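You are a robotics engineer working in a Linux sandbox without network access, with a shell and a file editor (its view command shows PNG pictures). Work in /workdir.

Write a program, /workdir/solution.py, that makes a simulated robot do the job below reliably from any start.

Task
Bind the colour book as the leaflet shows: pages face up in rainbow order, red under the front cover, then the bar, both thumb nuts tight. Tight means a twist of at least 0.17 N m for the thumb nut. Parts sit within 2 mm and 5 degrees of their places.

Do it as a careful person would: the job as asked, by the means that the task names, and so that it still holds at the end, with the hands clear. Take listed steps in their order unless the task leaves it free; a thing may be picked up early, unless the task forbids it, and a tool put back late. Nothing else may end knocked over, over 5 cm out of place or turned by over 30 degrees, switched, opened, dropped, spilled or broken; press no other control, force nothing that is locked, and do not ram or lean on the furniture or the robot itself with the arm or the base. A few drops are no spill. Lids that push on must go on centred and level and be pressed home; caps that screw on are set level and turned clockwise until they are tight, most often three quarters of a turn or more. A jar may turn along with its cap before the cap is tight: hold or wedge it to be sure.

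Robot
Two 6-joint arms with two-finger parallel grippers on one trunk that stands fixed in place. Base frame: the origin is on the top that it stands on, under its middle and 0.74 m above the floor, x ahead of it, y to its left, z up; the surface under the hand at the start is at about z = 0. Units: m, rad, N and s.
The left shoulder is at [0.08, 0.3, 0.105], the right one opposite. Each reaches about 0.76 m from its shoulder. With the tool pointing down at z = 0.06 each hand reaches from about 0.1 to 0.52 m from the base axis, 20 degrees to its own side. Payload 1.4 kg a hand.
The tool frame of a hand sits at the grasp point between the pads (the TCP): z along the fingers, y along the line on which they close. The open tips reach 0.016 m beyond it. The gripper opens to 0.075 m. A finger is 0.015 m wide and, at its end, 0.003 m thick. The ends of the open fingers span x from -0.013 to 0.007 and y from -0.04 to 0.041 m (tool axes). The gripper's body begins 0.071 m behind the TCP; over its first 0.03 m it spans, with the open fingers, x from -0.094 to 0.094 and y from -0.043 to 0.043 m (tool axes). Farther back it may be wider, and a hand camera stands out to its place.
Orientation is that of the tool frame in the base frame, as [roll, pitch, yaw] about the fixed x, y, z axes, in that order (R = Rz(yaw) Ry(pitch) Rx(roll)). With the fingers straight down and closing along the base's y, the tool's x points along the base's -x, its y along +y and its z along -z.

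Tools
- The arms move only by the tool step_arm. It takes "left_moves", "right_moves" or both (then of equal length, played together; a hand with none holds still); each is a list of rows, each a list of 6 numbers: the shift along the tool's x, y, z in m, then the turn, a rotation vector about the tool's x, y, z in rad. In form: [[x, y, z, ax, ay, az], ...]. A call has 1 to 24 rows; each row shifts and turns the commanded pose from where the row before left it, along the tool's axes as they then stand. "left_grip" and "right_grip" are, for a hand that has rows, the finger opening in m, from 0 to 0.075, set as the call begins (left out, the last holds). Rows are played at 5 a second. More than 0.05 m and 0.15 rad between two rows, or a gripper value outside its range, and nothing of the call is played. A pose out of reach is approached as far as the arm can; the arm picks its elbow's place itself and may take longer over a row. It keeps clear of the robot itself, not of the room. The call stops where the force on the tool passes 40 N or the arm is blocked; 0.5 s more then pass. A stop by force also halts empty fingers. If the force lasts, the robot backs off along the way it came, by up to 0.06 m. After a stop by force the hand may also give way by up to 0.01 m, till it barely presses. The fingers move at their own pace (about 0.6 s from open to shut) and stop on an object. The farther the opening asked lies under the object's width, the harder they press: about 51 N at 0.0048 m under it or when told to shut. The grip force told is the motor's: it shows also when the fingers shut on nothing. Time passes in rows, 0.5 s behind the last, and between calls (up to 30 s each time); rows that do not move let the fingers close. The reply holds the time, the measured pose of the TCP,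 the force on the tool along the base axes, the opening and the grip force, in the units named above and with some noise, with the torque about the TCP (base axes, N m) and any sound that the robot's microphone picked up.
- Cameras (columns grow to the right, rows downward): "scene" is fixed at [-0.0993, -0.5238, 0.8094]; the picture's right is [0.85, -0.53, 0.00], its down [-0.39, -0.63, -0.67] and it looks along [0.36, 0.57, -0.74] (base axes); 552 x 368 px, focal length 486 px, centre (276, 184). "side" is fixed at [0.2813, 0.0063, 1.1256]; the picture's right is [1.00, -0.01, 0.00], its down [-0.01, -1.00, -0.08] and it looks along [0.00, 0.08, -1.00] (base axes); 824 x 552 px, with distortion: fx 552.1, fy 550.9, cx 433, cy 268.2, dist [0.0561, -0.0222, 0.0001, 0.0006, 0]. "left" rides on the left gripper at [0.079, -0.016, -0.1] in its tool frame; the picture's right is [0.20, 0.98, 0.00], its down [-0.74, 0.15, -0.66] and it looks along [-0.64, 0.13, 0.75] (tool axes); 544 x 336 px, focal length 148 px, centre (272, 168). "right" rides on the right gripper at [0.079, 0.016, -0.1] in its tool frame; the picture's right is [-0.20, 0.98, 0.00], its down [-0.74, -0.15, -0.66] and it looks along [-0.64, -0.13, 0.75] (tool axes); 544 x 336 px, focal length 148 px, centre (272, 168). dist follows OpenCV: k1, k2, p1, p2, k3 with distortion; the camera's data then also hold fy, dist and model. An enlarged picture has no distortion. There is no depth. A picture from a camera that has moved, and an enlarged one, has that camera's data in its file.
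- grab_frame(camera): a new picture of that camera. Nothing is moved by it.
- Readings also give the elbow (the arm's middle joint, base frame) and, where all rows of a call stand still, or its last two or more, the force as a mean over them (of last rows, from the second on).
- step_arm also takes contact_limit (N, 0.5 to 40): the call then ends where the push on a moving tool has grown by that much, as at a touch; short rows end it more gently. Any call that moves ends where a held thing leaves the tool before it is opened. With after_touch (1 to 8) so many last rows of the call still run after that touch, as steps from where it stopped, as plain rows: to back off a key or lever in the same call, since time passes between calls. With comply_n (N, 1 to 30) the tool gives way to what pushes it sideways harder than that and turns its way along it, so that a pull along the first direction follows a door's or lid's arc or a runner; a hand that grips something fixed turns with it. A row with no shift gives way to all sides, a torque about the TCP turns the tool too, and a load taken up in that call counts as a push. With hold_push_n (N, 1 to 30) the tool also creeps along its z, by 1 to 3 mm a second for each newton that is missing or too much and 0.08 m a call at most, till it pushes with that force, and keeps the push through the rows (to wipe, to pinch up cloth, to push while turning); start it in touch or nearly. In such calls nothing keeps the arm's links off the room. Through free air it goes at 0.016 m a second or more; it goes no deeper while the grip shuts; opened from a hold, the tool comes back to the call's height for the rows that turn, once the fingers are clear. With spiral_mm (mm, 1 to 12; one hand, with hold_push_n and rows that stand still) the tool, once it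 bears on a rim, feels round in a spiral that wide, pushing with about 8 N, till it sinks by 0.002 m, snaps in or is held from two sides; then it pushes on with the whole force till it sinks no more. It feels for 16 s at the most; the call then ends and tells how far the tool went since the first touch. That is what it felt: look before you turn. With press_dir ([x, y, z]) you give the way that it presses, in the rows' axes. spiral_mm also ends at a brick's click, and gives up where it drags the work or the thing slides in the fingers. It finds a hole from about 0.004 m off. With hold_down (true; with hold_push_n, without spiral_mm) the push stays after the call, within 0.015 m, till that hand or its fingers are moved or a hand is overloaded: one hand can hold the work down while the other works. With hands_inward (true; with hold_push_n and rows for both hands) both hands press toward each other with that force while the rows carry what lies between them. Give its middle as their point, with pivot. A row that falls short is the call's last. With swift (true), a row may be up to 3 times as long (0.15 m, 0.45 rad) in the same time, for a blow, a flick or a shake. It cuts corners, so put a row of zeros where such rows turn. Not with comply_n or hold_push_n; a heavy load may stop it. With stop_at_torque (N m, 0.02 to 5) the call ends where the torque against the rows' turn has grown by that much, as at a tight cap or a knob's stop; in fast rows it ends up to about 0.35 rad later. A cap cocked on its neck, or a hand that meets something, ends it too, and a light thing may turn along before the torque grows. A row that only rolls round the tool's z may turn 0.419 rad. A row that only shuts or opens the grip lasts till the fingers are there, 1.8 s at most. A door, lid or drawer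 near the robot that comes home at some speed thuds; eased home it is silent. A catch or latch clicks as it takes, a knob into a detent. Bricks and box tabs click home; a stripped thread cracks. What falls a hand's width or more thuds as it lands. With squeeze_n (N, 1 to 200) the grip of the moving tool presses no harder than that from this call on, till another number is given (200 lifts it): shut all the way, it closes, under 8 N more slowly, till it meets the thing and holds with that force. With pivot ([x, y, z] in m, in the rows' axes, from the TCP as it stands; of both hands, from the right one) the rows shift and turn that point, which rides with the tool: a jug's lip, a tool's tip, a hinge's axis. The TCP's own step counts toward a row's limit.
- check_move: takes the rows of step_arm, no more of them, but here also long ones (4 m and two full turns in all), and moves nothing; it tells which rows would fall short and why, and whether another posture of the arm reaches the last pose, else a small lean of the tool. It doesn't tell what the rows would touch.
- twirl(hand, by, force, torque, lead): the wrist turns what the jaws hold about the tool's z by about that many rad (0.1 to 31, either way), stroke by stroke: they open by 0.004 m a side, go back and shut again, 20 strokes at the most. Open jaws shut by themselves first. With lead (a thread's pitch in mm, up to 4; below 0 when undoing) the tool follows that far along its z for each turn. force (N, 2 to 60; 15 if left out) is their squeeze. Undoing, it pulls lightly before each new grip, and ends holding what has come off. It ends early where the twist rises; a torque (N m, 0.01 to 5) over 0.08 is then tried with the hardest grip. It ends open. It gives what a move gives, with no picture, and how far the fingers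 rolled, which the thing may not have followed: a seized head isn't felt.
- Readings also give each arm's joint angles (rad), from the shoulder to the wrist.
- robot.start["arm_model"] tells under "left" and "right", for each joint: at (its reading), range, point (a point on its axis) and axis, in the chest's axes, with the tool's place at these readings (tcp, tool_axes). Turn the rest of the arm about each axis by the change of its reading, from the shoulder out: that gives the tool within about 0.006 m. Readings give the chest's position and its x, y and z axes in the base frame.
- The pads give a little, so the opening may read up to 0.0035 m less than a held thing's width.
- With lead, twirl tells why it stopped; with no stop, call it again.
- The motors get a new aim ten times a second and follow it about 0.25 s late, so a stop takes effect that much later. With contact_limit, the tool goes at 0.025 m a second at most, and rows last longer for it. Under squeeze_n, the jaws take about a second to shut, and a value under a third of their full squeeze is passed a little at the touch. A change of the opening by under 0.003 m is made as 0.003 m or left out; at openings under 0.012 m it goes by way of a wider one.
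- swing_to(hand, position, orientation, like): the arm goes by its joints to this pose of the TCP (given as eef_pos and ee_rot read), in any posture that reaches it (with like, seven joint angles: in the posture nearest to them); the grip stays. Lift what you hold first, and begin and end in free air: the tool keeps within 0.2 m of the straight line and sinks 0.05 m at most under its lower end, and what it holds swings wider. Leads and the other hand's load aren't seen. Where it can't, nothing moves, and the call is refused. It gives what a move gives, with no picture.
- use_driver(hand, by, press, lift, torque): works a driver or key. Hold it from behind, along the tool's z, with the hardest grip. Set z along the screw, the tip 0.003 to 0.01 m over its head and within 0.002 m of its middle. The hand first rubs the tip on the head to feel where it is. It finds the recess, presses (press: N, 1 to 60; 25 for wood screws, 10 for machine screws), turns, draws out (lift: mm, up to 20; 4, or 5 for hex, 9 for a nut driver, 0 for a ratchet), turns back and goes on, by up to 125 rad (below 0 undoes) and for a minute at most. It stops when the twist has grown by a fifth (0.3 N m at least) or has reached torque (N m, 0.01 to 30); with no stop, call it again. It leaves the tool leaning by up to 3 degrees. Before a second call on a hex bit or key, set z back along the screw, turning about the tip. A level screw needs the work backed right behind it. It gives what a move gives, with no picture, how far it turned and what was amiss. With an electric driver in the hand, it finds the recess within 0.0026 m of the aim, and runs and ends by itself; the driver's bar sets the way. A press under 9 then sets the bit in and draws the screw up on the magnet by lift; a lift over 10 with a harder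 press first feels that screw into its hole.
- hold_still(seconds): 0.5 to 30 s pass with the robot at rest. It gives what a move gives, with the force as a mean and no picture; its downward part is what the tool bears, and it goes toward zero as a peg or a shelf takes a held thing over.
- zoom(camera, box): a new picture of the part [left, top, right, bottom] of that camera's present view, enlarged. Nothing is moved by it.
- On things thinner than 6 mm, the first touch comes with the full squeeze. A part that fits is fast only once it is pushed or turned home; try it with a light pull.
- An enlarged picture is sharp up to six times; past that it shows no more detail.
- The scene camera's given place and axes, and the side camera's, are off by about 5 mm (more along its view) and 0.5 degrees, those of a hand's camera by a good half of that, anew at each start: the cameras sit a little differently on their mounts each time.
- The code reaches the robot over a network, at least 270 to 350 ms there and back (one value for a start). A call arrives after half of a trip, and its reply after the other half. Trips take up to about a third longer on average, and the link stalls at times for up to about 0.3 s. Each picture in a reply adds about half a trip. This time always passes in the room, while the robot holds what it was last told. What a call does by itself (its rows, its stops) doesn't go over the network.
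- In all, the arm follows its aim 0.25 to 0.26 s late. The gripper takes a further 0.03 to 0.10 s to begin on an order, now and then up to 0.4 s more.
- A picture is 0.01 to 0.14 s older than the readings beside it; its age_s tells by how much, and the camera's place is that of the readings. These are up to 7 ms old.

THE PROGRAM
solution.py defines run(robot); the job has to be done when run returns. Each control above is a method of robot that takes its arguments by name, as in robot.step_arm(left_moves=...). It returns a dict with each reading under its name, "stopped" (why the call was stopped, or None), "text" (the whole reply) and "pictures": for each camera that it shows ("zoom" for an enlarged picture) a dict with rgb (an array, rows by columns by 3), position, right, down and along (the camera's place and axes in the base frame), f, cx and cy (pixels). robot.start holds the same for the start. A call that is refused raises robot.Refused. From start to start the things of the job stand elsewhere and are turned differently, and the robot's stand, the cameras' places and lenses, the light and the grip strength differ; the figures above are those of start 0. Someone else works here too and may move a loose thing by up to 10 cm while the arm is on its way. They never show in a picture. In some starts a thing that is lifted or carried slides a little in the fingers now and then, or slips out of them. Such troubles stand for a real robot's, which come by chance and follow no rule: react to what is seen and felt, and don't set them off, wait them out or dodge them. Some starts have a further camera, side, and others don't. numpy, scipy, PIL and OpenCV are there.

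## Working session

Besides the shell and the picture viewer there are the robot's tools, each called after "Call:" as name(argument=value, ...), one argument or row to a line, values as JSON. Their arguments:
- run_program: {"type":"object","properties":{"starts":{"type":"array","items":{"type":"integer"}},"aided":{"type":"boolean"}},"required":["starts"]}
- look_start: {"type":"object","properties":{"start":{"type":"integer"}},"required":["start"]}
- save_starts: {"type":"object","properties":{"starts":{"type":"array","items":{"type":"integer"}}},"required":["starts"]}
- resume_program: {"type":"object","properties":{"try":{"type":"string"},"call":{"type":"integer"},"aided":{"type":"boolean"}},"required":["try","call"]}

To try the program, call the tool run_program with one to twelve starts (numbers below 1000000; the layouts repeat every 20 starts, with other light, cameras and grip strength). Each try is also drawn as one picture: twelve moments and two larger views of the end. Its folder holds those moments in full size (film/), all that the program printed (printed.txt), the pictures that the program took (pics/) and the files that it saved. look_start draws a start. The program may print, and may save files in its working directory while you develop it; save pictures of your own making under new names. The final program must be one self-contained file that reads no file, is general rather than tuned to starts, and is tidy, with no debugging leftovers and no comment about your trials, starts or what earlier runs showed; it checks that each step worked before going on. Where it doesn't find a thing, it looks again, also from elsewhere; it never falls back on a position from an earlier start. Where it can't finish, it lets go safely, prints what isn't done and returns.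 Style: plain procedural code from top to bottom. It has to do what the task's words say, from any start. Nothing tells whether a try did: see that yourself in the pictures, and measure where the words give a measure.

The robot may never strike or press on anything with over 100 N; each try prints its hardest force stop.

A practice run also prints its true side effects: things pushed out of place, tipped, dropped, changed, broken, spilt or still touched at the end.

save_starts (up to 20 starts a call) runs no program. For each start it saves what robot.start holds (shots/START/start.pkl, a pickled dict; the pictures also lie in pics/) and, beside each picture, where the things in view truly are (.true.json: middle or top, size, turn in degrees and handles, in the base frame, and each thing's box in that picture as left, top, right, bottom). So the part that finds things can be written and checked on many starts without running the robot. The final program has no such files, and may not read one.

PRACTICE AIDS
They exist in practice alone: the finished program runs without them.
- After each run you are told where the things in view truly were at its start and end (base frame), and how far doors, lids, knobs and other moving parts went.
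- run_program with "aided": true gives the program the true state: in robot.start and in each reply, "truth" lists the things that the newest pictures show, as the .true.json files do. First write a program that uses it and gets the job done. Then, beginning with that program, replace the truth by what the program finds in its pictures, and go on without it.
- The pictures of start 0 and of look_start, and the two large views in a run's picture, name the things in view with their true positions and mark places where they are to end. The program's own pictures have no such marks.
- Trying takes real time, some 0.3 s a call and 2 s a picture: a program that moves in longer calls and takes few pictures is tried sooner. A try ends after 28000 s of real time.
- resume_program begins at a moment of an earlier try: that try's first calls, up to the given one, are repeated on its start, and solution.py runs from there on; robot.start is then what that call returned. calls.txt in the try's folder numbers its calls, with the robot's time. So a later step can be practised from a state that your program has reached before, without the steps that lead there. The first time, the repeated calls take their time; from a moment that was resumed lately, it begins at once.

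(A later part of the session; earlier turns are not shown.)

```bash
cd /workdir && cat dev/nut.py
```

```text
# ---------------------------------------------------------------- the nuts
# A heading is the way that the hand faces while it points straight down.

def over_nut(nut, heading):
    return level(nut[:3, 3], heading) @ shift(z=FINGERTIP - GRIP_DEPTH['nut']) @ pointing_down()


def heading_of(tool):
    return yaw_of(tool @ HALF_TURN)


def stroke_of(arm, nut):
    """The widest run of headings through which the arm can turn a nut, in clockwise order."""
    best, headings = [], []
    for heading in bearing_of(arm, nut) + np.arange(110, -111, -5) * DEG:
        tool = over_nut(nut, heading)
        if slack(arm, joints_for(arm, tool)) < 0.07:
            headings = []
        elif room_at(arm, tool) > 0.09:
            headings = headings + [heading]
        best = max(best, headings, key=len)
    return best


def clear_heading(arm, book, post):
    """The heading at which the hand's camera best sees the bar past the fingers."""
    nut, to_other = seat(book, 'nut', POST_LENGTH, post), yaw_of(book) + np.pi * post
    headings = bearing_of(arm, nut) + np.arange(110, -111, -5) * DEG
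    return min(headings, key=lambda heading: abs(np.cos(heading - to_other) + 0.3)
               - 0.1 * np.sin(heading - yaw_of(book)) + 9 * (room_at(arm, over_nut(nut, heading)) < 0.09))


def book_by_bar(arm, world, book, spread):
    """The book's pose as a close look at the bar tells it, or None."""
    fit = measure_top(arm, world, book, spread * LEVEL)
    return levelled(fit['pose']) @ inv(top_of(world)[1]) if sound(fit, 0.3, 0.7, count=2) else None


def sight_tip(arm, world, post):
    """Holds a nut over a post. Gives how far the tip stands from the middle of the bar's hole, or None."""
    heading = clear_heading(arm, world['book'], post)
    for _ in range(4):
        before = world['book']
        travel(arm, nut_over(arm, before, POST_LENGTH + 0.022, post, heading) @ shift(-0.006))
        if check_load(arm) is None:
            return None
        book = book_by_bar(arm, world, before, ROUGH)
        if book is None:
            strike(world, 'book', before)
            return None
        note_book(world, book)
        if distance(book, before) < 0.003:
            view = past_load(arm, look(arm, tips_of(book)[[post]]))
            fit = measure_posts(view, book, np.array([MM, MM, 0, 0, 0, 0]), [post])
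            return (fit['pose'] - book)[:3, 3].clip(-0.7 * MM, 0.7 * MM) * (fit['found'][post] > 0.6)
    return None


def nut_over(arm, book, height, post, heading):
    """The tool's pose at a heading that holds the nut level on a post's axis, at some height over the back cover."""
    nut = seat(book, 'nut', height, post)
    tool = nut @ inv(arm['load']['pose'])
    return turned_about(tool, nut[:3, 3], heading - heading_of(tool))


def turned_about(T, centre, angle):
    return level(centre, angle) @ shift(*-centre) @ T


def comes_along(arm, world, book, post):
    """Tries the nut in the hand with a short pull. If its thread has caught, the book comes along and is set down."""
    def line_of_sight(seen):
        ray = tips_of(seen)[post] - camera_at(arm)
        return ray / norm(ray)

    before, low = line_of_sight(book), tool_of(arm)
    move(arm, shift(z=0.009) @ low, step=0.004, learn=False)
    seen = book_by_bar(arm, world, shift(z=0.004) @ book, ROUGH)
    if seen is None or norm(line_of_sight(seen) - before) > norm(line_of_sight(seen) - line_of_sight(book)):
        return False
    return move(arm, low, step=0.003, learn=False)


def set_on(arm, world, post):
    """Lowers the nut in the hand till the post's tip is inside it."""
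    offset = sight_tip(arm, world, post)
    if offset is None:
        return False
    book, depth_error = world['book'], np.zeros(3)
    move(arm, nut_over(arm, book, POST_LENGTH + OVER_TIPS + 3 * MM, post, heading_of(tool_of(arm))), step=0.006)

    def sight(arm, book):
        return book_by_bar(arm, world, shift(z=world['book height'] - book[2, 3]) @ book, NEAR * 0.6)

    for attempt in range(6):
        aim = offset + depth_error + dither(2 * attempt)
        book = check_load(arm) and align(arm, book, sight, aim, OVER_TIPS, [post])
        if book is None or not lower_shoulder(arm, (mouths_of(arm) - tips_of(book))[post, 2] + LEAD_IN + 0.002):
            return False
        book = check_load(arm) and sight(arm, book)
        if book is None:
            return False
        note_book(world, book)
        tip = tips_of(book)[post]
        miss, ray = mouths_of(arm)[0] - tip, tip - camera_at(arm)
        sunk = (tip[2] + tips_of(world['book'])[post, 2]) / 2 - mouths_of(arm)[0, 2]
        if (sunk > 0.65 * LEAD_IN and norm(miss[:2]) < 0.003) or comes_along(arm, world, book, post):
            return True
        depth_error = ray * np.clip(miss[2], -1.5 * MM, 1.5 * MM) / ray[2]
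    return False


def turn_nut(arm, tool, centre, start, end, press, sought):
    """Turns the nut clockwise from one angle to another.

    Gives the twist felt beyond that of a nut that runs freely, read over again near a sought one; None after a stop.
    """
    angles = np.linspace(start, end, int(end - start) + 2)[1:]
    if not move(arm, *(turned_about(tool, centre, -angle) for angle in angles), learn=False, push=press):
        return None
    arm['twists'].append(arm['twist'])
    readings, free = [arm['twist']], np.median(arm['twists'][:20])
    while len(readings) < 3 and np.mean(readings) - free > sought - 0.02 and command(arm, []):
        readings.append(arm['twist'])
    return np.mean(readings) - free


def release(arm):
    move(arm, tool_of(arm), learn=False)
    let_go(arm)


def inspect_nut(arm, world, post):
    """Looks at the nut on a post. Gives its pose and its height over the bar, or None."""
    height = stack_height(world) + 0.003
    for spread in (NEAR * [1.5, 1.5, 2, 1, 1, 2], ROUGH * [2, 2, 1, 1, 1, 3]):
        before = world['book']
        travel(arm, raised(over_nut(seat(before, 'nut', height, post), clear_heading(arm, before, post))),
               **opening_for(arm, 'nut'))
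        book = book_by_bar(arm, world, before, spread)
        if book is not None:
            note_book(world, book)
            fit = inspect(arm, 'nut', seat(book, 'nut', height, post), np.array([MM, MM, 2 * MM, 0.01, 0.01, 0]))
            if sound(fit):
                return levelled(fit['pose']), (fit['pose'] - seat(book, 'nut', stack_height(world), post))[2, 3]
    if book is None:
        strike(world, 'book', before)
    elif (support(measure_posts(fit['view'], book, np.array([MM, MM, 0, 0, 0, 0]), [post]), 14 + post) or 0) > 0.7:
        world['nuts on'].remove(post)
    return None


def clear_of_bar(arm, height):
    """Whether the fingers hold the nut well, and stay clear of the bar when the nut is some height over it."""
    if check_load(arm) is None:
        return False
    depth = load_of(arm)[2, 3] - lowest_finger(tool_of(arm), arm['width'])
    return 0.004 < depth < SIZE['nut'][2] + max(height, 0) - 0.3 * MM


def regrip(arm, nut, heading, height):
    """Takes hold of a nut on its post, at least some height over the bar. Tells whether that went well."""
    tool = over_nut(nut, heading)
    return travel(arm, shift(z=0.004) @ tool, learn=False) and take(arm, 'nut', nut, tool) and clear_of_bar(arm, height)


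def running_stroke(arm, thread, span):
    """Turns the nut in the hand by some angle or till it seats, in short steps once it is near the bar."""
    tool, centre, turned = tool_of(arm), mouths_of(arm)[0], 0.0
    while turned < span - 0.05 and not thread['seated']:
        step = min(max(0.35, (thread['height'] - MM) / PITCH * 2 * np.pi), span - turned)
        twist = turn_nut(arm, tool, centre, turned, turned + step, PRESS, SEATED)
        if twist is None:
            return
        turned += step
        thread.update(seated=twist > SEATED, height=thread['height'] - step / (2 * np.pi) * PITCH)


def run_down(arm, world, post):
    """Runs the nut on a post down stroke by stroke. Tells whether it is both felt and seen to sit on the bar."""
    thread = world['threads'][post]
    for _ in range(60):
        seen = inspect_nut(arm, world, post)
        if seen is None:
            return False
        nut, height = seen
        turned_along = abs(wrap(yaw_of(world['book']) - thread['book yaw']))
        if height < 1.5 * MM and (thread['seated'] or turned_along > 20 * DEG):
            return True
        thread.update(seated=False, height=np.clip(thread['height'], height - 1.5 * MM, height + 0.5 * MM))
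        headings = stroke_of(arm, nut)
        if len(headings) < 4 or turned_along > 40 * DEG:
            return False
        if regrip(arm, nut, headings[0], thread['height'] - 1.5 * MM):
            running_stroke(arm, thread, headings[0] - headings[-1])
        release(arm)
    return False


def add_nut(arms, world, post):
    """Sets a nut on a post, with the arm that can turn it farthest there, and runs it down to the bar."""
    name = NUTS[len(world['nuts on']) - (post in world['nuts on'])]
    for attempt in range(8):
        busy = [arm for arm in arms if holding(arm)]
        if 'book' not in world and not find(busy or arms, world, 'book'):
            return False
        world.setdefault('home', world['book'])
        goal = seat(world['book'], 'nut', POST_LENGTH, post)
        arm = max(busy or arms, key=lambda arm: len(stroke_of(arm, goal)))
        if post not in world['nuts on']:
            if not busy and not fetch(arms, world, name, arm, goal):
                return False
            if not set_on(arm, world, post):
                back_off(arm, world, name, afresh=attempt % 3 == 2)
                continue
            strike(world, name, goal)
            world['nuts on'].append(post)
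            world['threads'][post] = {'height': POST_LENGTH - LEAD_IN - stack_height(world), 'seated': False,
                                      'book yaw': yaw_of(world['book'])}
            for end in stroke_of(arm, goal)[-1:]:
                bearing = bearing_of(arm, goal)
                running_stroke(arm, world['threads'][post], wrap(heading_of(tool_of(arm)) - bearing) + bearing - end)
            release(arm)
        make_way(arms, arm)
        if run_down(arm, world, post):
            return True
    return False


# ---------------------------------------------------------------- tightening

def stands_at(book, place):
    return distance(book, place) < 0.008 and abs(gap(book, place)[5]) < 4 * DEG


def slide_book(arms, world, offset):
    """Slides the book by its bar, till it is seen at some offset from its home."""
    top, place = top_of(world)[1], world['home'] @ offset
    grasps = [top @ end @ shift(z=FINGERTIP - GRIP_DEPTH['bar']) @ pointing_down() for end in symmetries('bar')]
    for _ in range(8):
        if 'book' not in world and not find(arms, world, 'book'):
            return False
        before = world['book']
        arm, grasp = max(product(arms, grasps), key=lambda one: room_at(one[0], before @ one[1], place @ one[1]))
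        make_way(arms, arm)
        travel(arm, raised(before @ grasp), **opening_for(arm, 'bar'))
        book = book_by_bar(arm, world, before, ROUGH)
        if book is None:
            strike(world, 'book', before)
            continue
        note_book(world, book)
        if stands_at(book, place):
            return True
        if distance(book, before) < 0.012 and move(arm, world['book'] @ grasp, step=0.012, learn=False):
            if take(arm, 'bar', world['book'] @ top, world['book'] @ grasp):
                move(arm, place @ grasp, step=0.01, learn=False)
                note_book(world, load_of(arm) @ inv(top))
            release(arm)
    return False


def gap_between_hands(A, B):
    centres, radii = HAND_BALLS[:, :3], HAND_BALLS[:, 3]
    return (norm(apply(A, centres)[:, None] - apply(B, centres), axis=2) - radii - radii[:, None]).min()


def holds_on(arm, spot):
    """The poses in which an arm can set its shut fingers on a spot, its hand low, on its side and clear of the trunk."""
    shoulder = arm['points'][0, :2]
    for aside, roll in product(range(-50, 51, 10), (-90, 90)):
        tool = (level(spot[:3, 3], bearing_of(arm, spot) + aside * DEG) @ pointing_down(HOLD_LEAN)
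                @ level([0, 0, -FINGERTIP], roll * DEG))
        forearm = np.linspace(shoulder, apply(tool, WRIST)[:2], 12)
        if (tool[:3, 2] @ spot[:3, 1] > 0.4 and norm(forearm, axis=1).min() > 0.085
                and norm(forearm[-1] - shoulder * [1, -1]) > 0.15 and room_at(arm, tool) > 0.15):
            yield tool


def plan_hold(arms, world, book, post):
    """Which arm holds the book at some place, in what pose, and which turns a nut, through what headings; or None."""
    nut, plans = seat(book, 'nut', stack_height(world), post), []
    helper, arm = sorted(arms, key=lambda arm: len(stroke_of(arm, nut)))
    stroke = stroke_of(arm, nut)
    spot = book @ shift(-holes('back cover')[post, 0], -0.009, stack_height(world) - SIZE['bar'][2])
    for hold in holds_on(helper, spot):
        gaps, runs = [gap_between_hands(hold, over_nut(nut, heading)) for heading in stroke], [[]]
        for heading, room in zip(stroke, gaps):
            runs.append(runs[-1] + [heading] if room > 0.015 else [])
        headings = max(runs, key=len)
        if len(headings) > 24:
            plans.append((len(headings) + 100 * min(gaps), helper, hold, arm, headings))
    return max(plans, key=lambda plan: plan[0])[1:] if plans else None


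def way_in(arm, hold):
    """A pose from which the hand reaches out to a hold without swinging wide."""
    bearing = arm['side'] * bearing_of(arm, hold) / DEG
    return viewpoint(arm, 0.27, bearing, bearing)


def hold_book(arm, hold, force):
    """Sets the fingers down and presses ever harder. Tells whether they have come to rest on the front cover."""
    down = travel(arm, way_in(arm, hold), **{arm['hand'] + '_grip': 0.0}) and travel(arm, shift(z=0.012) @ hold)
    for share in (0, 0.15, 0.4, 0.7, 1):
        down = down and move(arm, hold, step=0.004, learn=False, push=share * force)
    return down and norm(gap(tool_of(arm), hold)[:3]) < 0.02


def tightening_stroke(arm, helper, span, bearing):
    """Turns the nut in the hand by some angle, or till it is 'tight', or till the book has 'slipped' round.

    A slip shows in the bearing from one hand to the other.
    """
    tool, centre, turned = tool_of(arm), mouths_of(arm)[0], 0.0
    while turned < span - 0.05:
        step = min(0.2, span - turned)
        twist = turn_nut(arm, tool, centre, turned, turned + step, -1, TIGHT)
        if twist is not None and twist > TIGHT and clear_of_bar(arm, 0):
            return 'tight'
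        if twist is None or abs(wrap(bearing_between(arm, helper) - bearing)) > 10 * DEG:
            return 'slipped'
        turned += step
    return 'turned'


def bearing_between(arm, other):
    take_reading(other, arm['reply'])
    x, y, _ = (tool_of(other) - tool_of(arm))[:3, 3]
    return np.arctan2(y, x)


def turn_till_tight(arm, helper, nut, headings):
    """Gives a seated nut stroke after stroke while the book is held. Tells whether it has got tight."""
    bearing = None
    for _ in range(16):
        outcome = 'slipped'
        if regrip(arm, nut, headings[0], 0):
            bearing = bearing_between(arm, helper) if bearing is None else bearing
            outcome = tightening_stroke(arm, helper, headings[0] - headings[-1], bearing)
        release(arm)
        if outcome != 'turned':
            return outcome == 'tight'
    return False


def set_up_hold(arms, world, post):
    """Plans how to hold the book for a nut, first sliding it round if the hands have no room; None if that fails."""
    if 'book' not in world and not find(arms, world, 'book'):
        return None
    for angle, nearer in product((0, -25, 25, 50, -50, 70, -70, 90, -90), (0, 0.03)):
        offset = level([0, -nearer, 0], angle * DEG)
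        if plan_hold(arms, world, world['book'], post):
            break
        if plan_hold(arms, world, world['home'] @ offset, post) and not slide_book(arms, world, offset):
            return None
    return plan_hold(arms, world, world['book'], post)


def tighten(arms, world, post):
    """Tightens a nut while the other hand holds the book down, and looks whether it sits on the bar then."""
    tight, force = False, HOLD_DOWN[0]
    for _ in range(12):
        plan = set_up_hold(arms, world, post)
        if plan is None:
            return False
        (helper, hold, arm, headings), book = plan, world['book']
        park(helper)
        seen = inspect_nut(arm, world, post)
        if seen and tight and seen[1] < 1.5 * MM:
            return True
        if seen and stands_at(world['book'], book):
            park(arm)
            hold = world['book'] @ inv(book) @ hold
            tight = hold_book(helper, hold, force) and turn_till_tight(arm, helper, seen[0], headings)
            park(arm)
            move(helper, tool_of(helper), learn=False)
            travel(helper, way_in(helper, hold))
            force = min(force + 3, HOLD_DOWN[1])
    return False


# ---------------------------------------------------------------- the job

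def clear_hands(arms, world):
    """Puts down whatever is still held, and takes both hands away."""
    for arm in arms:
        if holding(arm):
            put_aside(arm, world)
        park(arm)


def bind(arms, world):
    steps = [(add_layer, name, name + ' on the posts') for name in LAYERS if name not in world['stack']]
    for action, outcome in ((add_nut, 'on its post'), (tighten, 'tight')):
        steps += [(action, post, f'{side} nut {outcome}') for post, side in enumerate(('left', 'right'))]
    steps.append((slide_book, np.eye(4), 'book back in its place'))
    try:
        while steps and steps[0][0](arms, world, steps[0][1]):
            steps.pop(0)
    except arms[0]['robot'].Refused as refusal:
        print('The robot refused a call:', refusal)
    clear_hands(arms, world)
    print('Not done: ' + ', '.join(step[2] for step in steps) if steps else 'The book is bound.')


def run(robot):
    arms = [make_arm(robot, 'left'), make_arm(robot, 'right')]
    world = {'stack': [], 'nuts on': [], 'threads': {}, 'last seen': {}, 'colours': dict(HUE_AND_SATURATION),
             'book height': SIZE['back cover'][2]}
    for arm in arms[::-1]:
        survey(arm, world)
    name_marks(arms, world)
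    bind(arms, world)
```

```bash
cd /workdir && cat dev/arm.py
```

```text
# ---------------------------------------------------------------- the arms
# An arm's errors are its joints' offsets, their play, a shift and turn of its base, and one of its camera.
# 'way' tells for each joint which way it last moved, since both play and friction depend on that.

def make_arm(robot, hand):
    start = robot.start
    model, chest = start['arm_model'][hand], np.array(start['chest position'])
    axes = np.array(model['axis'])[JOINTS]
    U, _, V = np.linalg.svd(np.array(model['tool_axes']).T)
    arm = dict(robot=robot, hand=hand, side=1 if hand == 'left' else -1, zero=np.array(model['at'])[JOINTS],
               axes=axes / norm(axes, axis=1)[:, None], points=np.array(model['point'])[JOINTS] + chest,
               limits=np.array(model['range'])[JOINTS].T, tip=pose(U @ V, model['tcp'] + chest),
               errors=ERROR_MEAN.copy(), way=np.zeros(6), lag=FRICTION.copy(), sightings=[], marks=[], load=None,
               twists=[])
    take_reading(arm, start)
    lose_aim(arm)
    arm['given mount'] = arm['mount'] = inv(arm['read']) @ camera_of(start['pictures'][hand])
    return arm


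def forward(arm, q):
    """The tool's pose at these joint angles, and its Jacobian."""
    T, axes, points = np.eye(4), [], []
    for axis, point, angle in zip(arm['axes'], arm['points'], q - arm['zero']):
        axes.append(T[:3, :3] @ axis)
        points.append(apply(T, point))
        R = turn(axis * angle)
        T = T @ pose(R, point - R @ point)
    T = T @ arm['tip']
    return T, np.c_[np.cross(axes, T[:3, 3] - points), axes].T


def inverse(arm, T, q):
    """The joint angles near q for a pose, or None."""
    for _ in range(25):
        here, J = forward(arm, q)
        miss = gap(T, here)
        if np.abs(miss).max() < 1e-6:
            return q
        step = np.linalg.solve(J.T @ J + 1e-6 * np.eye(6), J.T @ miss)
        q = q + step * min(1, 0.4 / np.abs(step).max())
    return None


def tool_of(arm, q=None, way=0):
    """Where the tool truly is, now or at other joint readings."""
    q, way = (arm['q'], arm['way']) if q is None else (q, way)
    offset, play, base, _ = arm['errors'].reshape(4, 6)
    return moved(np.eye(4), base) @ forward(arm, q + offset + play * way)[0]


def slack(arm, q):
    return -1.0 if q is None else min((q - arm['limits'][0]).min(), (arm['limits'][1] - q).min())


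def joints_for(arm, T, near=None):
    """The joint readings, play aside, that truly bring the tool to a pose; None if it is out of reach."""
    if near is None:
        near, bearing = arm['zero'].copy(), bearing_of(arm, T)
        near[[0, 5]] = np.array([bearing, wrap(yaw_of(T @ HALF_TURN) - bearing)]) * np.sign(arm['axes'][[0, 5], 2])
    offset, _, base, _ = arm['errors'].reshape(4, 6)
    q = inverse(arm, inv(moved(np.eye(4), base)) @ T, near + offset)
    return None if q is None or slack(arm, q - offset) < 0.03 else q - offset


def bearing_of(arm, T):
    x, y, _ = T[:3, 3] - arm['points'][0]
    return np.arctan2(y, x)


def reach_to(arm, point):
    """How far out a point lies from the nearer shoulder."""
    return norm(point[:2] - arm['points'][0, :2] * [[1, 1], [1, -1]], axis=1).min()


def room_at(arm, *poses):
    """How far the joints stay from their stops at some poses and at travel height over them."""
    return min(slack(arm, joints_for(arm, P)) for T in poses for P in (T, raised(T)))


def raised(T):
    return shift(z=max(0, TRAVEL_HEIGHT - T[2, 3])) @ T


def pointing_down(lean=0.0):
    """The tool's axes over a level part, its fingers leaning along the part's length."""
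    return pose(np.diag([-1.0, 1.0, -1.0]) @ turn([0, -lean, 0]))


def take_reading(arm, reply):
    hand = arm['hand']
    arm['read'] = pose(Rotation.from_euler('xyz', reply[hand + '_ee_rot']).as_matrix(), reply[hand + '_eef_pos'])
    rough = np.array(reply[hand + '_joint angles'])[JOINTS]
    fine = inverse(arm, arm['read'], rough)
    arm['q'], arm['width'] = rough if fine is None else fine, reply[hand + '_width']
    arm['twist'], arm['reply'] = reply[hand + '_ft_torque'][2], reply


def lose_aim(arm):
    """After a stop the robot's own aim is known only roughly, until it is set anew."""
    arm['aim'], arm['aims'], arm['aim known'] = arm['read'], arm['q'], False


def set_aim(arm):
    rotation = Rotation.from_matrix(arm['read'][:3, :3]).as_euler('xyz')
    arm['aim'], arm['aims'] = arm['read'], arm['q']
    try:
        take_reading(arm, arm['robot'].swing_to(hand=arm['hand'], position=arm['aim'][:3, 3].tolist(),
                                                orientation=rotation.tolist()))
        arm['aim known'] = True
    except arm['robot'].Refused:
        pass


def command(arm, aims, rest=1, **options):
    """Leads the arm's aim through these joint angles. Tells whether it got through without a stop.

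    The robot ignores very small changes of its aim. So the last aim is left and taken up again, within the elbow's
    friction, where that moves nothing.
    """
    rows = []
    if aims and rest:
        aims = aims + [aims[-1] - np.eye(6)[2] * np.copysign(0.01, arm['way'][2]), aims[-1]]
    for q in aims:
        start, d = arm['aim'], gap(forward(arm, q)[0], arm['aim'])
        n = int(max(norm(d[:3]) / 0.048, norm(d[3:]) / 0.145)) + 1
        for i in range(1, n + 1):
            row = gap(inv(arm['aim']) @ moved(start, d * i / n), np.eye(4)).round(4)
            arm['aim'], arm['aims'] = arm['aim'] @ moved(np.eye(4), row), q
            rows.append(row.tolist())
    rows += [[0.0] * 6] * rest
    for i in range(0, len(rows), 24):
        reply = arm['robot'].step_arm(**{arm['hand'] + '_moves': rows[i:i + 24]}, **options)
        take_reading(arm, reply)
        if reply['stopped']:
            lose_aim(arm)
            return False
    return True


def lead(arm, way):
    """How far friction holds each joint behind its aim when it moves one way or the other."""
    return arm['lag'].mean(0) + way * (arm['lag'][1] - arm['lag'][0]) / 2


def follow(arm, path, learn=True, push=0.0, **options):
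    """Goes along joint angles, aiming ahead of each by as much as friction and play hold that joint back.

    With a push, it aims farther by as much as the joints give when the tool presses down with that force.
    """
    play, way, run, aims = arm['errors'][6:12], arm['way'], np.zeros(6), []
    anchor = arm['q'] + play * way
    for q in path:
        moving = np.abs(q - anchor) > 0.002
        now = np.where(moving, np.sign(q - anchor), way)
        run = run * (now == way) + moving * np.abs(q - anchor)
        way, anchor = now, np.where(moving, q, anchor)
        aims.append(q - play * way + lead(arm, way * (run > 0)) - push * forward(arm, q)[1][2] / STIFFNESS)
    arm['way'] = way
    through = command(arm, aims, **options)
    if learn and through and arm['aim known']:
        joints = np.flatnonzero(run > 0.015)
        sides = (way > 0).astype(int)[joints]
        arm['lag'][sides, joints] += 0.3 * (aims[-1] - arm['q'] - lead(arm, way))[joints].clip(-0.008, 0.008)
    return through


def straight(arm, q, T, step):
    """The joint angles on a straight line from q to a true pose, as far as the arm reaches."""
    path, here = [q], tool_of(arm, q)
    d = gap(T, here)
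    n = max(2, int(max(norm(d[:3]) / step, norm(d[3:]) / 0.13)) + 1)
    for i in range(1, n + 1):
        q = joints_for(arm, moved(here, d * i / n), path[-1])
        path.append(path[-1] if q is None else q)
    return path[1:]


def move(arm, *poses, step=0.02, **options):
    path = [arm['q'] + arm['errors'][6:12] * arm['way']]
    for T in poses:
        path += straight(arm, path[-1], T, step)
    return follow(arm, path[1:], **options)


def rise(arm):
    """Draws the tool up to travel height. There the aim is set anew, since it drifts off its record during work."""
    here = tool_of(arm)
    low = here[2, 3] < TRAVEL_HEIGHT - 0.012
    if low and not move(arm, raised(here), learn=False):
        return False
    if low or not arm['aim known']:
        set_aim(arm)
    return True


def travel(arm, T, *further, **options):
    """Takes the tool over everything on the table to a pose, then on in straight lines. Tells whether it arrived."""
    goal = joints_for(arm, raised(T))
    if goal is None or not rise(arm):
        return False
    start, heights = arm['q'], (tool_of(arm)[2, 3], raised(T)[2, 3])
    n = max(2, int(max(np.abs(goal - start).max() / 0.11, abs(goal - start)[[0, 5]].sum() / 0.18)) + 1)
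    path = []
    for share in np.arange(1, n + 1) / n:
        q = start + share * (goal - start)
        on_way = tool_of(arm, q)
        on_way[2, 3] = np.interp(share, (0, 1), heights)
        even = joints_for(arm, on_way, q)
        path.append(q if even is None else even)
    for pose_after in ((T,) if T[2, 3] < TRAVEL_HEIGHT else ()) + further:
        path += straight(arm, path[-1], pose_after, 0.015)
    return follow(arm, path, **options) and norm(gap(tool_of(arm), tool_of(arm, path[-1]))[:3]) < 0.02


def edge_of_friction(arm, way):
    """An aim at which the joints are just short of moving some way, and those with no way are at rest."""
    return arm['q'] + lead(arm, way) - way * FRICTION_MARGIN


def lower_shoulder(arm, depth, pushes=1):
    """Lowers the tool by the shoulder alone, the other joints staying stuck. Pushes on a little if it falls short."""
    shoulder, lever = np.eye(6)[1], -forward(arm, arm['q'])[1][2, 1]
    start, goal = arm['q'] + lead(arm, shoulder), arm['q'][1] + depth / lever
    arm['way'] = np.where(shoulder, 1.0, arm['way'])
    through = command(arm, [start + shoulder * depth / lever * share for share in (0, 0.35, 0.7, 1)])
    for _ in range(pushes):
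        short = goal - arm['q'][1]
        if through and short * lever > 1.2 * MM:
            through = command(arm, [arm['aims'] + shoulder * min(short, 0.01)])
    return through


def grip(arm, width, rest=3, **options):
    return command(arm, [], rest, **{arm['hand'] + '_grip': float(width)}, **options)


def viewpoint(arm, reach, bearing, heading):
    bearing, heading = arm['side'] * bearing * DEG, arm['side'] * heading * DEG
    x, y = arm['points'][0, :2] + reach * np.array([np.cos(bearing), np.sin(bearing)])
    return level([x, y, 0.12], heading) @ pointing_down(0.1)


def park(arm):
    """Takes the arm out of the way. Its aim counts as lost, since a stop of the other arm may change it."""
    home = viewpoint(arm, 0.26, 25, 25)
    if norm(gap(tool_of(arm), home)[:3]) > 0.03:
        travel(arm, home, rest=0)
    lose_aim(arm)


def make_way(arms, arm):
    for other in arms:
        if other is not arm:
            park(other)


# ---------------------------------------------------------------- the hands' cameras

def mount_of(arm):
    return moved(np.eye(4), arm['errors'][18:]) @ arm['mount']


def camera_at(arm):
    return (tool_of(arm) @ mount_of(arm))[:3, 3]


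def look(arm, points=None, border=10):
    """A picture from the hand: the whole view, or enlarged round some points."""
    robot, hand = arm['robot'], arm['hand']
    if points is None:
        picture = robot.grab_frame(camera=hand)['pictures'][hand]
    else:
        whole = robot.start['pictures'][hand]
        size = np.array(whole['rgb'].shape[1::-1])
        lens = dict(camera=tool_of(arm) @ mount_of(arm), f=whole['f'], centre=[whole['cx'], whole['cy']])
        uv = project(lens, points).clip(0, size)
        share = np.clip(((np.ptp(uv, axis=0) + 2 * border) / size).max(), 1 / 6, 1)
        corner = np.clip((uv.min(0) + uv.max(0) - share * size) / 2, 0, size * (1 - share))
        box = np.r_[corner, corner + share * size].round().astype(int).tolist()
        picture = robot.zoom(camera=hand, box=box)['pictures']['zoom']
    q = inverse(arm, camera_of(picture) @ inv(arm['given mount']), arm['q'])
    arm['q'] = arm['q'] if q is None else q
    tool = tool_of(arm)
    return dict(make_view(picture, tool @ mount_of(arm), tool, arm['width']), q=arm['q'], way=arm['way'])


def past_load(arm, view):
    """A view less what the part in the hand hides."""
    load = arm['load']
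    return view if load is None else without(view, [solid_of(load['kind'], view['tool'] @ load['pose'])], 2)


def finger_edges(width, eye):
    edges = []
    for corners in finger_outline(width):
        inner_seen = (eye[1] - corners[3, 1]) * corners[3, 1] < 0
        for i, (n, a, b) in enumerate(FINGER_EDGES[:5 if inner_seen else 3]):
            d = corners[i + 1] - corners[i]
            edges += [np.r_[corners[i] + t * d, d / norm(d), 0] for t in np.linspace(a, b, n)]
    return np.array(edges)


def calibrate_mount(arm):
    """Finds from the fingers' outline where the camera sits on the hand."""
    view = look(arm, apply(tool_of(arm), [[0, -0.075, -0.02], [0, 0.075, -0.02], [0, 0, 0.02], [-0.03, 0, -0.02]]), 6)
    view['clear'][2:-2, 2:-2] = 1
    tool, spread = view['tool'], [3 * MM] * 3 + [0] * 3
    edges = finger_edges(arm['width'], eye_in(view, tool))
    fit = refine(view, edges, search(view, edges, tool, spread), tool, spread)
    if support(fit, 0) < 0.75:
        return False
    arm['mount'] = inv(fit['pose']) @ tool @ arm['mount']
    return True


def carried(a, b):
    """Turns a shift and turn at point a into the same motion at point b."""
    A = np.eye(6)
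    A[:3, 3:] = np.cross(np.eye(3), b - a).T
    return A


def calibrate(arm, rounds=5):
    """Finds the arm's errors that make all sightings of level, resting parts agree."""
    n = 24 + 3 * len(arm['marks'])
    for _ in range(rounds):
        stiffness = np.r_[ERROR_SPREAD ** -2, np.ones(n - 24)]
        H, b = np.diag(stiffness), -stiffness * np.r_[arm['errors'] - ERROR_MEAN, np.zeros(n - 24)]
        offset, play, base, _ = arm['errors'].reshape(4, 6)
        for sighting in arm['sightings']:
            q, way, k = sighting['q'], sighting['way'], sighting['mark']
            tool, J, mark = tool_of(arm, q, way), forward(arm, q + offset)[1], arm['marks'][k]['pose']
            A = np.zeros((6, n))
            A[:, :24] = np.c_[J, J * way, carried(np.zeros(3), tool[:3, 3]), np.kron(np.eye(2), tool[:3, :3])]
            tie = 1 / ((4 * MM) ** 2 * len(arm['sightings']))
            H += tie * A[:3].T @ A[:3]
            b -= tie * A[:3].T @ (tool - forward(arm, q)[0])[:3, 3]
            A = carried(tool[:3, 3], mark[:3, 3]) @ A
            A[[0, 1, 5], 24 + 3 * k + np.arange(3)] = -1
            miss = gap(tool @ mount_of(arm) @ sighting['seen'], mark)
            W = sighting['weight'] / (1 + miss @ sighting['weight'] @ miss / 20)
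            H += A.T @ W @ A
            b -= A.T @ W @ miss
        step = np.linalg.solve(H, b)
        arm['errors'] = arm['errors'] + step[:24]
        for mark, (x, y, yaw) in zip(arm['marks'], step[24:].reshape(-1, 3)):
            mark['pose'] = moved(mark['pose'], np.array([x, y, 0, 0, 0, yaw]))


def note_sighting(arm, fit):
    """Keeps a sighting of a part that lies where it was laid out, as a mark for the calibration."""
    kind, T, view = fit['kind'], fit['pose'], fit['view']
    same = [k for k, mark in enumerate(arm['marks']) if mark['kind'] == kind and distance(mark['pose'], T) < 0.022]
    if not same:
        height = LAID_OUT_ON[kind] + SIZE[kind][2]
        arm['marks'].append(dict(kind=kind, pose=level([*T[:2, 3], height], yaw_of(T)), colours=[]))
    k = same[0] if same else len(arm['marks']) - 1
    arm['marks'][k]['colours'].append(fit['colour'])
    if abs(wrap(yaw_of(T) - yaw_of(arm['marks'][k]['pose']))) > np.pi / 2:
        T = T @ HALF_TURN
    floor = np.diag([0.3 * MM, 0.3 * MM, 0.4 * MM, 0.004, 0.004, 1e3 if kind == 'nut' else 0.001]) ** 2
    arm['sightings'].append(dict(q=view['q'], way=view['way'], mark=k, seen=inv(view['camera']) @ T,
                                 weight=inv(inv(fit['information'] + np.eye(6)) + floor)))
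```

```bash
cd /workdir && cat dev/hand.py
```

```text
# ---------------------------------------------------------------- taking and putting down

def lowest_finger(T, width):
    return apply(T, np.vstack(finger_outline(width)))[:, 2].min()


def choose_grasp(arm, kind, part, goal, most_lean):
    """A pose of the tool on a part, in its frame, that the arm reaches both where it is and at its goal; or None."""
    for lean in np.arange(0, most_lean + 1, 5) * DEG:
        tool = pointing_down(lean)
        tool = shift(z=-GRIP_DEPTH[kind] - lowest_finger(tool, 0)) @ tool
        grasps = [way_round @ tool for way_round in (symmetries(kind) if kind == 'nut' else symmetries('bar'))]
        for room, i in sorted((-room_at(arm, part @ grasp), i) for i, grasp in enumerate(grasps)):
            if -room > 0.1 and any(room_at(arm, goal @ end @ grasps[i]) > 0.1 for end in symmetries(kind)):
                return grasps[i]
    return None


def turn_to_suit(arm, goal):
    """Takes a symmetric load to be turned so that the arm has the most room at a goal."""
    load = arm['load']
    load['pose'] = max((load['pose'] @ end for end in symmetries(load['kind'])),
                       key=lambda held: room_at(arm, goal @ inv(held)))


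def holding(arm):
    """Whether the load is still between the fingers."""
    if arm['load'] is not None and abs(arm['width'] - SIZE[arm['load']['kind']][1] + MM) > 0.004:
        arm['load'] = None
    return arm['load'] is not None


def load_of(arm):
    return tool_of(arm) @ arm['load']['pose']


def check_load(arm, more=np.zeros((0, 3))):
    """Measures how the load sits in the hand. Gives the view, or None if the load is gone or can't be made out."""
    if not holding(arm):
        return None
    load = arm['load']
    view = look(arm, np.vstack([solid_of(load['kind'], load_of(arm)), more]))
    for spread in (NEAR, NEAR * [4, 1, 2, 2, 6, 2]):
        fit = measure(view, load['kind'], view['tool'] @ load['pose'], spread, turnable=False)
        if sound(fit):
            load['pose'] = inv(view['tool']) @ fit['pose']
            return view
    return None


def opening_for(arm, kind):
    return {arm['hand'] + '_grip': min(OPEN, SIZE[kind][1] + 0.025)}


def take(arm, kind, part, tool):
    """With the hand just over a pose, comes down to it and shuts the fingers. Tells whether they hold the part."""
    short, over_table = tool_of(arm)[2, 3] - tool[2, 3], lowest_finger(tool_of(arm), arm['width'])
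    if short > 1.2 * MM:
        lower_shoulder(arm, min(short, max(over_table, 2 * MM), 8 * MM), 2 if over_table > 3 * MM else 1)
    grip(arm, 0, 5, squeeze_n=SQUEEZE[kind])
    arm['load'] = dict(kind=kind, pose=inv(tool) @ part)
    return holding(arm)


def pick(arm, world, name, grasp):
    """Looks at a part once more, takes it and lifts it. A part that isn't there is struck from the world."""
    kind = kind_of(name)
    for _ in range(3):
        part = world[name]
        if not travel(arm, shift(z=HOVER) @ part @ grasp, **opening_for(arm, kind)):
            return False
        fit = inspect_fallen(arm, wheel_of(part)) if kind == 'nut' else inspect(arm, kind, part, ROUGH)
        if not (sound(fit) and is_part(fit, world, name, doubt=1.0)):
            strike(world, name, part)
            return False
        world[name] = min((resting(fit['pose']) @ end for end in symmetries(kind)), key=lambda T: norm(gap(T, part)))
        if tilt_of(world[name]) > tilt_of(part) + 6 * DEG:
            return False
        if norm(gap(world[name], part) * [1, 1, 1, 0.1, 0.1, 0.1 * (kind != 'nut')]) < 0.012:
            break
    else:
        return False
    move(arm, world[name] @ grasp, step=0.012, learn=False)
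    if take(arm, kind, world[name], world[name] @ grasp):
        rise(arm)
    if check_load(arm) is None:
        set_back(arm, world[name])
        return False
    return True


def let_go(arm):
    """Opens the fingers and draws them up."""
    width = OPEN if arm['load'] is None else min(OPEN, SIZE[arm['load']['kind']][1] + 0.016)
    arm['load'] = None
    grip(arm, width)
    rise(arm)


def set_back(arm, place):
    """Puts the load down, if there is one, so that neither it nor the fingers go lower than its underside there."""
    if holding(arm):
        turn_to_suit(arm, place)
        tool = place @ inv(arm['load']['pose'])
        floor = place[2, 3] - SIZE[arm['load']['kind']][2]
        travel(arm, shift(z=max(0, floor - lowest_finger(tool, arm['width'])) + 0.5 * MM) @ tool, learn=False)
    let_go(arm)


def clearance(points, T, low, high):
    """How far some points stay outside a rectangle."""
    xy = apply(inv(levelled(T)), points)[:, :2]
    return np.maximum(np.subtract(low, xy), xy - high).max(1).min(initial=1.0)


def obstacles(world, name):
    """The top faces of all that stands on the table, one part aside: each a pose and a rectangle round it."""
    faces = []
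    for T in world['boards']:
        faces.append((level([*T[:2, 3], LAID_OUT_ON['bar']], yaw_of(T)), (-0.165, -0.042), (0.085, 0.042)))
        faces.append((level([*T[:2, 3], LAID_OUT_ON['page']], yaw_of(T)), (-0.075, -0.042), (0.075, 0.042)))
    things = [(kind_of(other), world[other]) for other in LAYERS + NUTS if other in world and other != name]
    book = world.get('book', world['last seen'].get('book'))
    for kind, T in things + ([] if book is None else [('back cover', shift(z=0.05) @ book)]):
        half = np.array(SIZE[kind][:2]) / 2
        faces.append((T, -half, half))
    return faces


def free_spots(world, name):
    """Places for a part on the bare table between the arms, the better ones first."""
    kind = kind_of(name)
    length, width, height = SIZE[kind]
    ground = np.array([[x, y, 0] for x in np.linspace(-length / 2, length / 2, 7) for y in (-width / 2, width / 2)]
                      + [[0, -0.042, 0], [0, 0.042, 0]])
    hand = np.array([[x, y, 0] for x in (-0.125, -0.06, 0, 0.095) for y in (-0.045, 0, 0.045)])
    taken = obstacles(world, name)
    spots = []
    for x in np.arange(0.15, 0.3, 0.015):
        for y in np.arange(-0.06, 0.14, 0.015):
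            for yaw in [0.0] if kind == 'nut' else np.arange(-90, 91, 15) * DEG:
                spot = level([x, y, height], yaw)
                room = min([clearance(apply(spot, ground), *zone) for zone in taken]
                           + [norm(apply(spot, hand)[:, :2], axis=1).min() - 0.05])
                if room > 0.005:
                    spots.append((min(room, 0.025) - 0.01 * abs(yaw) - 0.01 * abs(y - 0.04), spot))
    return [spot for _, spot in sorted(spots, key=lambda entry: -entry[0])]


def put_aside(arm, world):
    """Puts the load down on a free spot, if the arm reaches one with the grasp that it has."""
    kind, held = arm['load']['kind'], arm['load']['pose']
    for spot in free_spots(world, kind)[:150]:
        if any(room_at(arm, spot @ end @ inv(held)) > 0.05 for end in symmetries(kind)):
            set_back(arm, spot)
            break


def relay(arms, world, name, arm, goal):
    """Moves a part to a free spot from which an arm can take it to its goal."""
    kind = kind_of(name)
    spots = free_spots(world, name)[:150]
    for helper in sorted(arms, key=lambda other: distance(tool_of(other, other['zero']), world[name])):
        if choose_grasp(helper, kind, world[name], world[name], 25) is None:
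            continue
        for spot in spots:
            grasp = choose_grasp(helper, kind, world[name], spot, 25)
            if grasp is not None and choose_grasp(arm, kind, spot, goal, 10 * (kind != 'nut')) is not None:
                make_way(arms, helper)
                if pick(helper, world, name, grasp):
                    set_back(helper, spot)
                    world[name] = spot
                return True
    return False


def leaning_hand(arm, world, name, frames, grasp, leans):
    """The first of some leans, at the first of some level frames, for which the hand has room; or None."""
    taken = obstacles(world, name) + [(shift(z=1.0), (-0.03, -0.03), (0.03, 0.03))]
    for lean in leans:
        for frame in frames:
            tool = shift(z=0.0025 * abs(lean) / MOST_LEAN) @ frame @ tilted(lean) @ grasp
            body = apply(tool, BODY)
            free = min(clearance(body[body[:, 2] < T[2, 3] + 0.003], T, low, high) for T, low, high in taken)
            if free > 0.01 and min(reach_to(arm, point) for point in body) > 0.07 and room_at(arm, tool) > 0.08:
                return lean, tool
    return None


def plan_tipping(arms, world, name):
    """An arm, and its tool's poses for taking up a fallen nut and for putting it down more upright; or None."""
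    nut, plans = world[name], []
    tilt, bearing = tilt_of(nut), np.arctan2(nut[1, 2], nut[0, 2])
    headings, leans = np.arange(0, 360, 30) * DEG, np.array([1, 0.5, 0]) * min(tilt, MOST_LEAN)
    here = [level(wheel_of(nut), yaw) for yaw in (headings if tilt > 170 * DEG else [bearing])]
    spots = [level([*spot[:2, 3], 0.012], yaw) for spot in free_spots(world, name)[:40:5] for yaw in headings]
    for arm in arms:
        for way_round in symmetries('bar'):
            grasp = way_round @ shift(z=0.012 - 0.003 * np.sin(tilt)) @ pointing_down()
            put = leaning_hand(arm, world, name, spots, grasp, -leans)
            taking = put and leaning_hand(arm, world, name, here, grasp, leans[leans <= max(0, tilt + put[0] - 0.7)])
            if taking:
                plans.append((max(tilt + put[0] - taking[0], 1.0), taking[0], arm, taking[1], put[1]))
    return min(plans, key=lambda plan: plan[:2])[2:] if plans else None


def tip_nut(arms, world, name):
    """Tips a fallen nut from its top onto its side, or from its side onto its boss. Tells whether it is in reach."""
    nut, plan = world[name], plan_tipping(arms, world, name)
    if plan is None:
        return False
    arm, start, end = plan
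    strike(world, name, nut)
    make_way(arms, arm)
    if travel(arm, shift(z=HOVER) @ start, **opening_for(arm, 'nut')):
        fit = inspect(arm, 'nut', nut, ROUGH)
        if (support(fit, 0, 1) or 0) > 0.6 and wheel_of(fit['pose'])[2] > 0:
            start = shift(*(fit['pose'] - nut)[:3, 3]) @ start
            move(arm, start, step=0.012, learn=False)
            if take(arm, 'nut', fit['pose'], start) and travel(arm, end, learn=False):
                strike(world, name, end)
    let_go(arm)
    return True


def fetch(arms, world, name, arm, goal):
    """Gets a part into an arm's hand, with a grasp that reaches its goal."""
    kind = kind_of(name)
    for _ in range(16):
        if name not in world and not find(arms, world, name):
            return False
        if kind == 'nut' and tilt_of(world[name]) > 10 * DEG:
            if not tip_nut(arms, world, name):
                return False
            continue
        grasp = choose_grasp(arm, kind, world[name], goal, 10 * (kind != 'nut'))
        if grasp is None:
            if not relay(arms, world, name, arm, goal):
                return False
            continue
        make_way(arms, arm)
        if pick(arm, world, name, grasp):
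            return True
    return False


def back_off(arm, world, name, afresh):
    """Draws the hand up after a step that failed. A part that it has lost, or put down to take it afresh, is struck."""
    if holding(arm):
        rise(arm)
    if afresh and holding(arm):
        put_aside(arm, world)
    if not holding(arm):
        strike(world, name, tool_of(arm))
        let_go(arm)


# ---------------------------------------------------------------- threading parts on the posts

def mouths_of(arm):
    """Where the load's holes open on its underside."""
    kind = arm['load']['kind']
    return apply(load_of(arm), holes(kind) - [0, 0, SIZE[kind][2]])


def tool_over(arm, book, height, post=0):
    """The tool's pose that holds the load on the posts' axes, its underside at some height over the back cover."""
    return seat(book, arm['load']['kind'], height, post) @ inv(arm['load']['pose'])


def book_under(arm, book):
    """The pose of the book as the load on its posts tells it."""
    return level([*mouths_of(arm).mean(0)[:2], book[2, 3]], yaw_of(load_of(arm))) @ shift(y=-HOLE_Y)


def sight_posts(arm, world):
    """Holds the load beside the posts and measures both. A book that isn't there is struck from the world."""
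    load = arm['load']
    for _ in range(4):
        held, book = load['pose'].copy(), world['book']
        beside = shift(*-ASIDE[load['kind']] * book[:3, 1]) @ tool_over(arm, book, POST_LENGTH + 0.004)
        travel(arm, shift(*-0.015 * book[:3, 1]) @ shift(z=0.008) @ beside, beside)
        view = check_load(arm, tips_of(book))
        if view is None:
            return False
        if norm(gap(load['pose'], held) * [1, 1, 1, 0.05, 0.05, 0.05]) > 0.002:
            continue
        fit = measure_posts(past_load(arm, view), book, np.array([2.5 * MM, 2.5 * MM, 0.8 * MM, 0.003, 0.003, 0.005]))
        if max(fit['found']) < 0.5:
            strike(world, 'book', book)
            return False
        note_book(world, fit['pose'])
        if distance(world['book'], book) < 0.003:
            return True
    return False


def tip_through_hole(arm, book):
    """The book's pose, corrected by where the nearer post's tip shows through its hole."""
    near = norm(tips_of(book) - camera_at(arm), axis=1).argmin()
    view = through_hole(look(arm, mouths_of(arm)[[near]]), arm['load']['kind'], load_of(arm), near)
    fit = measure_posts(view, book, np.array([1.5 * MM, 1.5 * MM, 0, 0, 0, 0]), [near])
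    return fit['pose'] if fit['found'][near] > 0.7 else book


def tips_in_holes(arm, book):
    """The book's pose by the tips that stand in the load's holes; None if they don't show."""
    kind, tips = arm['load']['kind'], tips_of(book)
    showing = (tips - mouths_of(arm))[:, 2].min() - SIZE[kind][2]
    view = check_load(arm)
    if view is None:
        return None
    spread = np.array([0.8 * MM, 0.8 * MM, 0.2 * MM, 0.002, 0.002, 0.01])
    fit = measure_posts(view, book_under(arm, book), spread, length=showing)
    found = upright(fit['pose'])
    return level([*found[:2, 3], book[2, 3]], yaw_of(found)) if max(fit['found']) > 0.5 else None


def dither(attempt):
    """Shifts on a widening spiral, so that no try repeats the one before."""
    return 0.3 * MM * np.sqrt(attempt) * np.array([np.cos(2.4 * attempt), np.sin(2.4 * attempt), 0])


def align(arm, book, sight, offset, height, posts=(0, 1)):
    """Creeps till the load's holes would meet points at an offset from the posts' tips if the shoulder lowered them.

    The load stays about some height over those points. Gives the book's pose as last seen, or None.
    """
    wrist, aim, way = slice(3, 4 + len(posts)), arm['q'], np.full(6, np.nan)
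    for attempt in range(14):
        book = sight(arm, book)
        if book is None:
            return None
        tool, J, mouths = tool_of(arm), forward(arm, arm['q'])[1], mouths_of(arm)
        rates = np.array([(carried(tool[:3, 3], mouth) @ J)[:3] for mouth in mouths])
        slant = rates[:, :2, 1] / rates[:, 2:, 1]
        to_go = tips_of(book)[list(posts)] + offset - mouths
        miss, spare = to_go[:, :2] - slant * to_go[:, 2:].clip(-2.8 * MM), -to_go[:, 2].max() - height
        if norm(miss, axis=1).max() < (0.3 + 0.025 * attempt) * MM and -1.7 * MM < spare < 2 * MM:
            break
        effect = (rates[:, :2] - slant[..., None] * rates[:, 2:]).reshape(-1, 6)[:, wrist]
        change = np.zeros(6)
        change[wrist] = np.linalg.lstsq(effect, miss.ravel(), rcond=None)[0]
        shifts = np.abs(change[wrist]) * np.abs(effect).max(0)
        change[wrist] *= (shifts >= min(0.2 * MM, shifts.max())) * (spare + height > 0.4 * MM)
        change[1] = spare / -J[2, 1] * (not -MM < spare < 1.3 * MM)
        aim = np.where(np.sign(change) == way, aim, edge_of_friction(arm, np.sign(change)))
        way = np.sign(change)
        aim = aim + way * np.maximum(np.abs(change), LEAST_CREEP)
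        arm['way'] = np.where(way == 0, arm['way'], way)
        if not command(arm, [aim]):
            return None
    return book


def pass_rim(arm, world, book, sight, depth, height, tries):
    """Gets the load's holes past a rim, some depth under the posts' tips. Gives the book's pose, or None."""
    for attempt in range(tries):
        if attempt == 0 or tilt_of(load_of(arm)) > 1.2 * DEG:
            move(arm, tool_over(arm, book, POST_LENGTH - depth + height + 0.5 * MM), step=0.005, learn=depth == 0)
        book = align(arm, book, sight, dither(attempt) - [0, 0, depth], height)
        if book is None:
            return None
        rim = tips_of(book)[0, 2] - depth
        if not lower_shoulder(arm, mouths_of(arm)[:, 2].max() - rim + 0.0045) or check_load(arm) is None:
            return None
        over = mouths_of(arm)[:, 2].max() - rim
        if over < -2.3 * MM:
            return book
        if over > -1.2 * MM:
            cover = SIZE['back cover'][2]
            world['book height'] = np.clip(book[2, 3] + 0.5 * over, cover - 2 * MM, cover + 2 * MM)
            book = shift(z=world['book height'] - book[2, 3]) @ book
    return None


def draw_near(arm, book):
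    """Pulls the book in by the load on its posts, if it stands too far out for the nuts to be turned freely."""
    excess = max(reach_to(arm, tip) for tip in tips_of(book)) - EASY_REACH
    if excess > 0.003:
        move(arm, shift(x=-min(excess + 0.003, 0.012)) @ tool_of(arm), step=0.003, learn=False)


def slide_on(arm, world):
    """Lowers the load over the tips, the steps under the threads and the shanks, till it is just over the stack."""
    book = pass_rim(arm, world, world['book'], tip_through_hole, 0, OVER_TIPS, 2)
    if book is None:
        return False
    book = pass_rim(arm, world, book_under(arm, book), tips_in_holes, THREAD_LENGTH, OVER_STEPS[arm['load']['kind']], 6)
    if book is None:
        return False
    book, floor = book_under(arm, book), stack_height(world)
    overhang = book[2, 3] + floor - lowest_finger(tool_over(arm, book, floor), arm['width'])
    end = floor + max(0, overhang + 0.3 * MM)
    if move(arm, tool_over(arm, book, end), step=0.005, learn=False):
        draw_near(arm, book)
    return check_load(arm) is not None and mouths_of(arm)[:, 2].max() < book[2, 3] + end + 0.004


def lies_on_stack(arm, world, name, book):
    """Looks whether a part has become the book's top layer, and if so enters it."""
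    stacked = dict(world, stack=world['stack'] + [name])
    for back in (0, 0.03):
        if back:
            travel(arm, raised(tool_of(arm)) @ shift(-back, 0, -back))
        fits = inspect_book(arm, stacked, book, NEAR if back == 0 else ROUGH * LEVEL)
        if fits:
            world['stack'].append(name)
            world.pop(name, None)
            note_book(world, fits[1]['pose'])
            return True
    return False


def add_layer(arms, world, name):
    """Threads a part on the posts and checks that it lies flat on the stack."""
    arm, kind = arms[0], kind_of(name)
    for attempt in range(12):
        if 'book' not in world and not find([arm] if holding(arm) else arms, world, 'book'):
            return False
        goal = seat(world['book'], kind, stack_height(world))
        if not holding(arm) and not fetch(arms, world, name, arm, goal):
            return False
        turn_to_suit(arm, goal)
        if sight_posts(arm, world) and slide_on(arm, world):
            note_book(world, book_under(arm, world['book']))
            let_go(arm)
            strike(world, name, goal)
            if lies_on_stack(arm, world, name, world['book']):
                return True
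        else:
            back_off(arm, world, name, afresh=attempt % 3 == 2)
    return False
```

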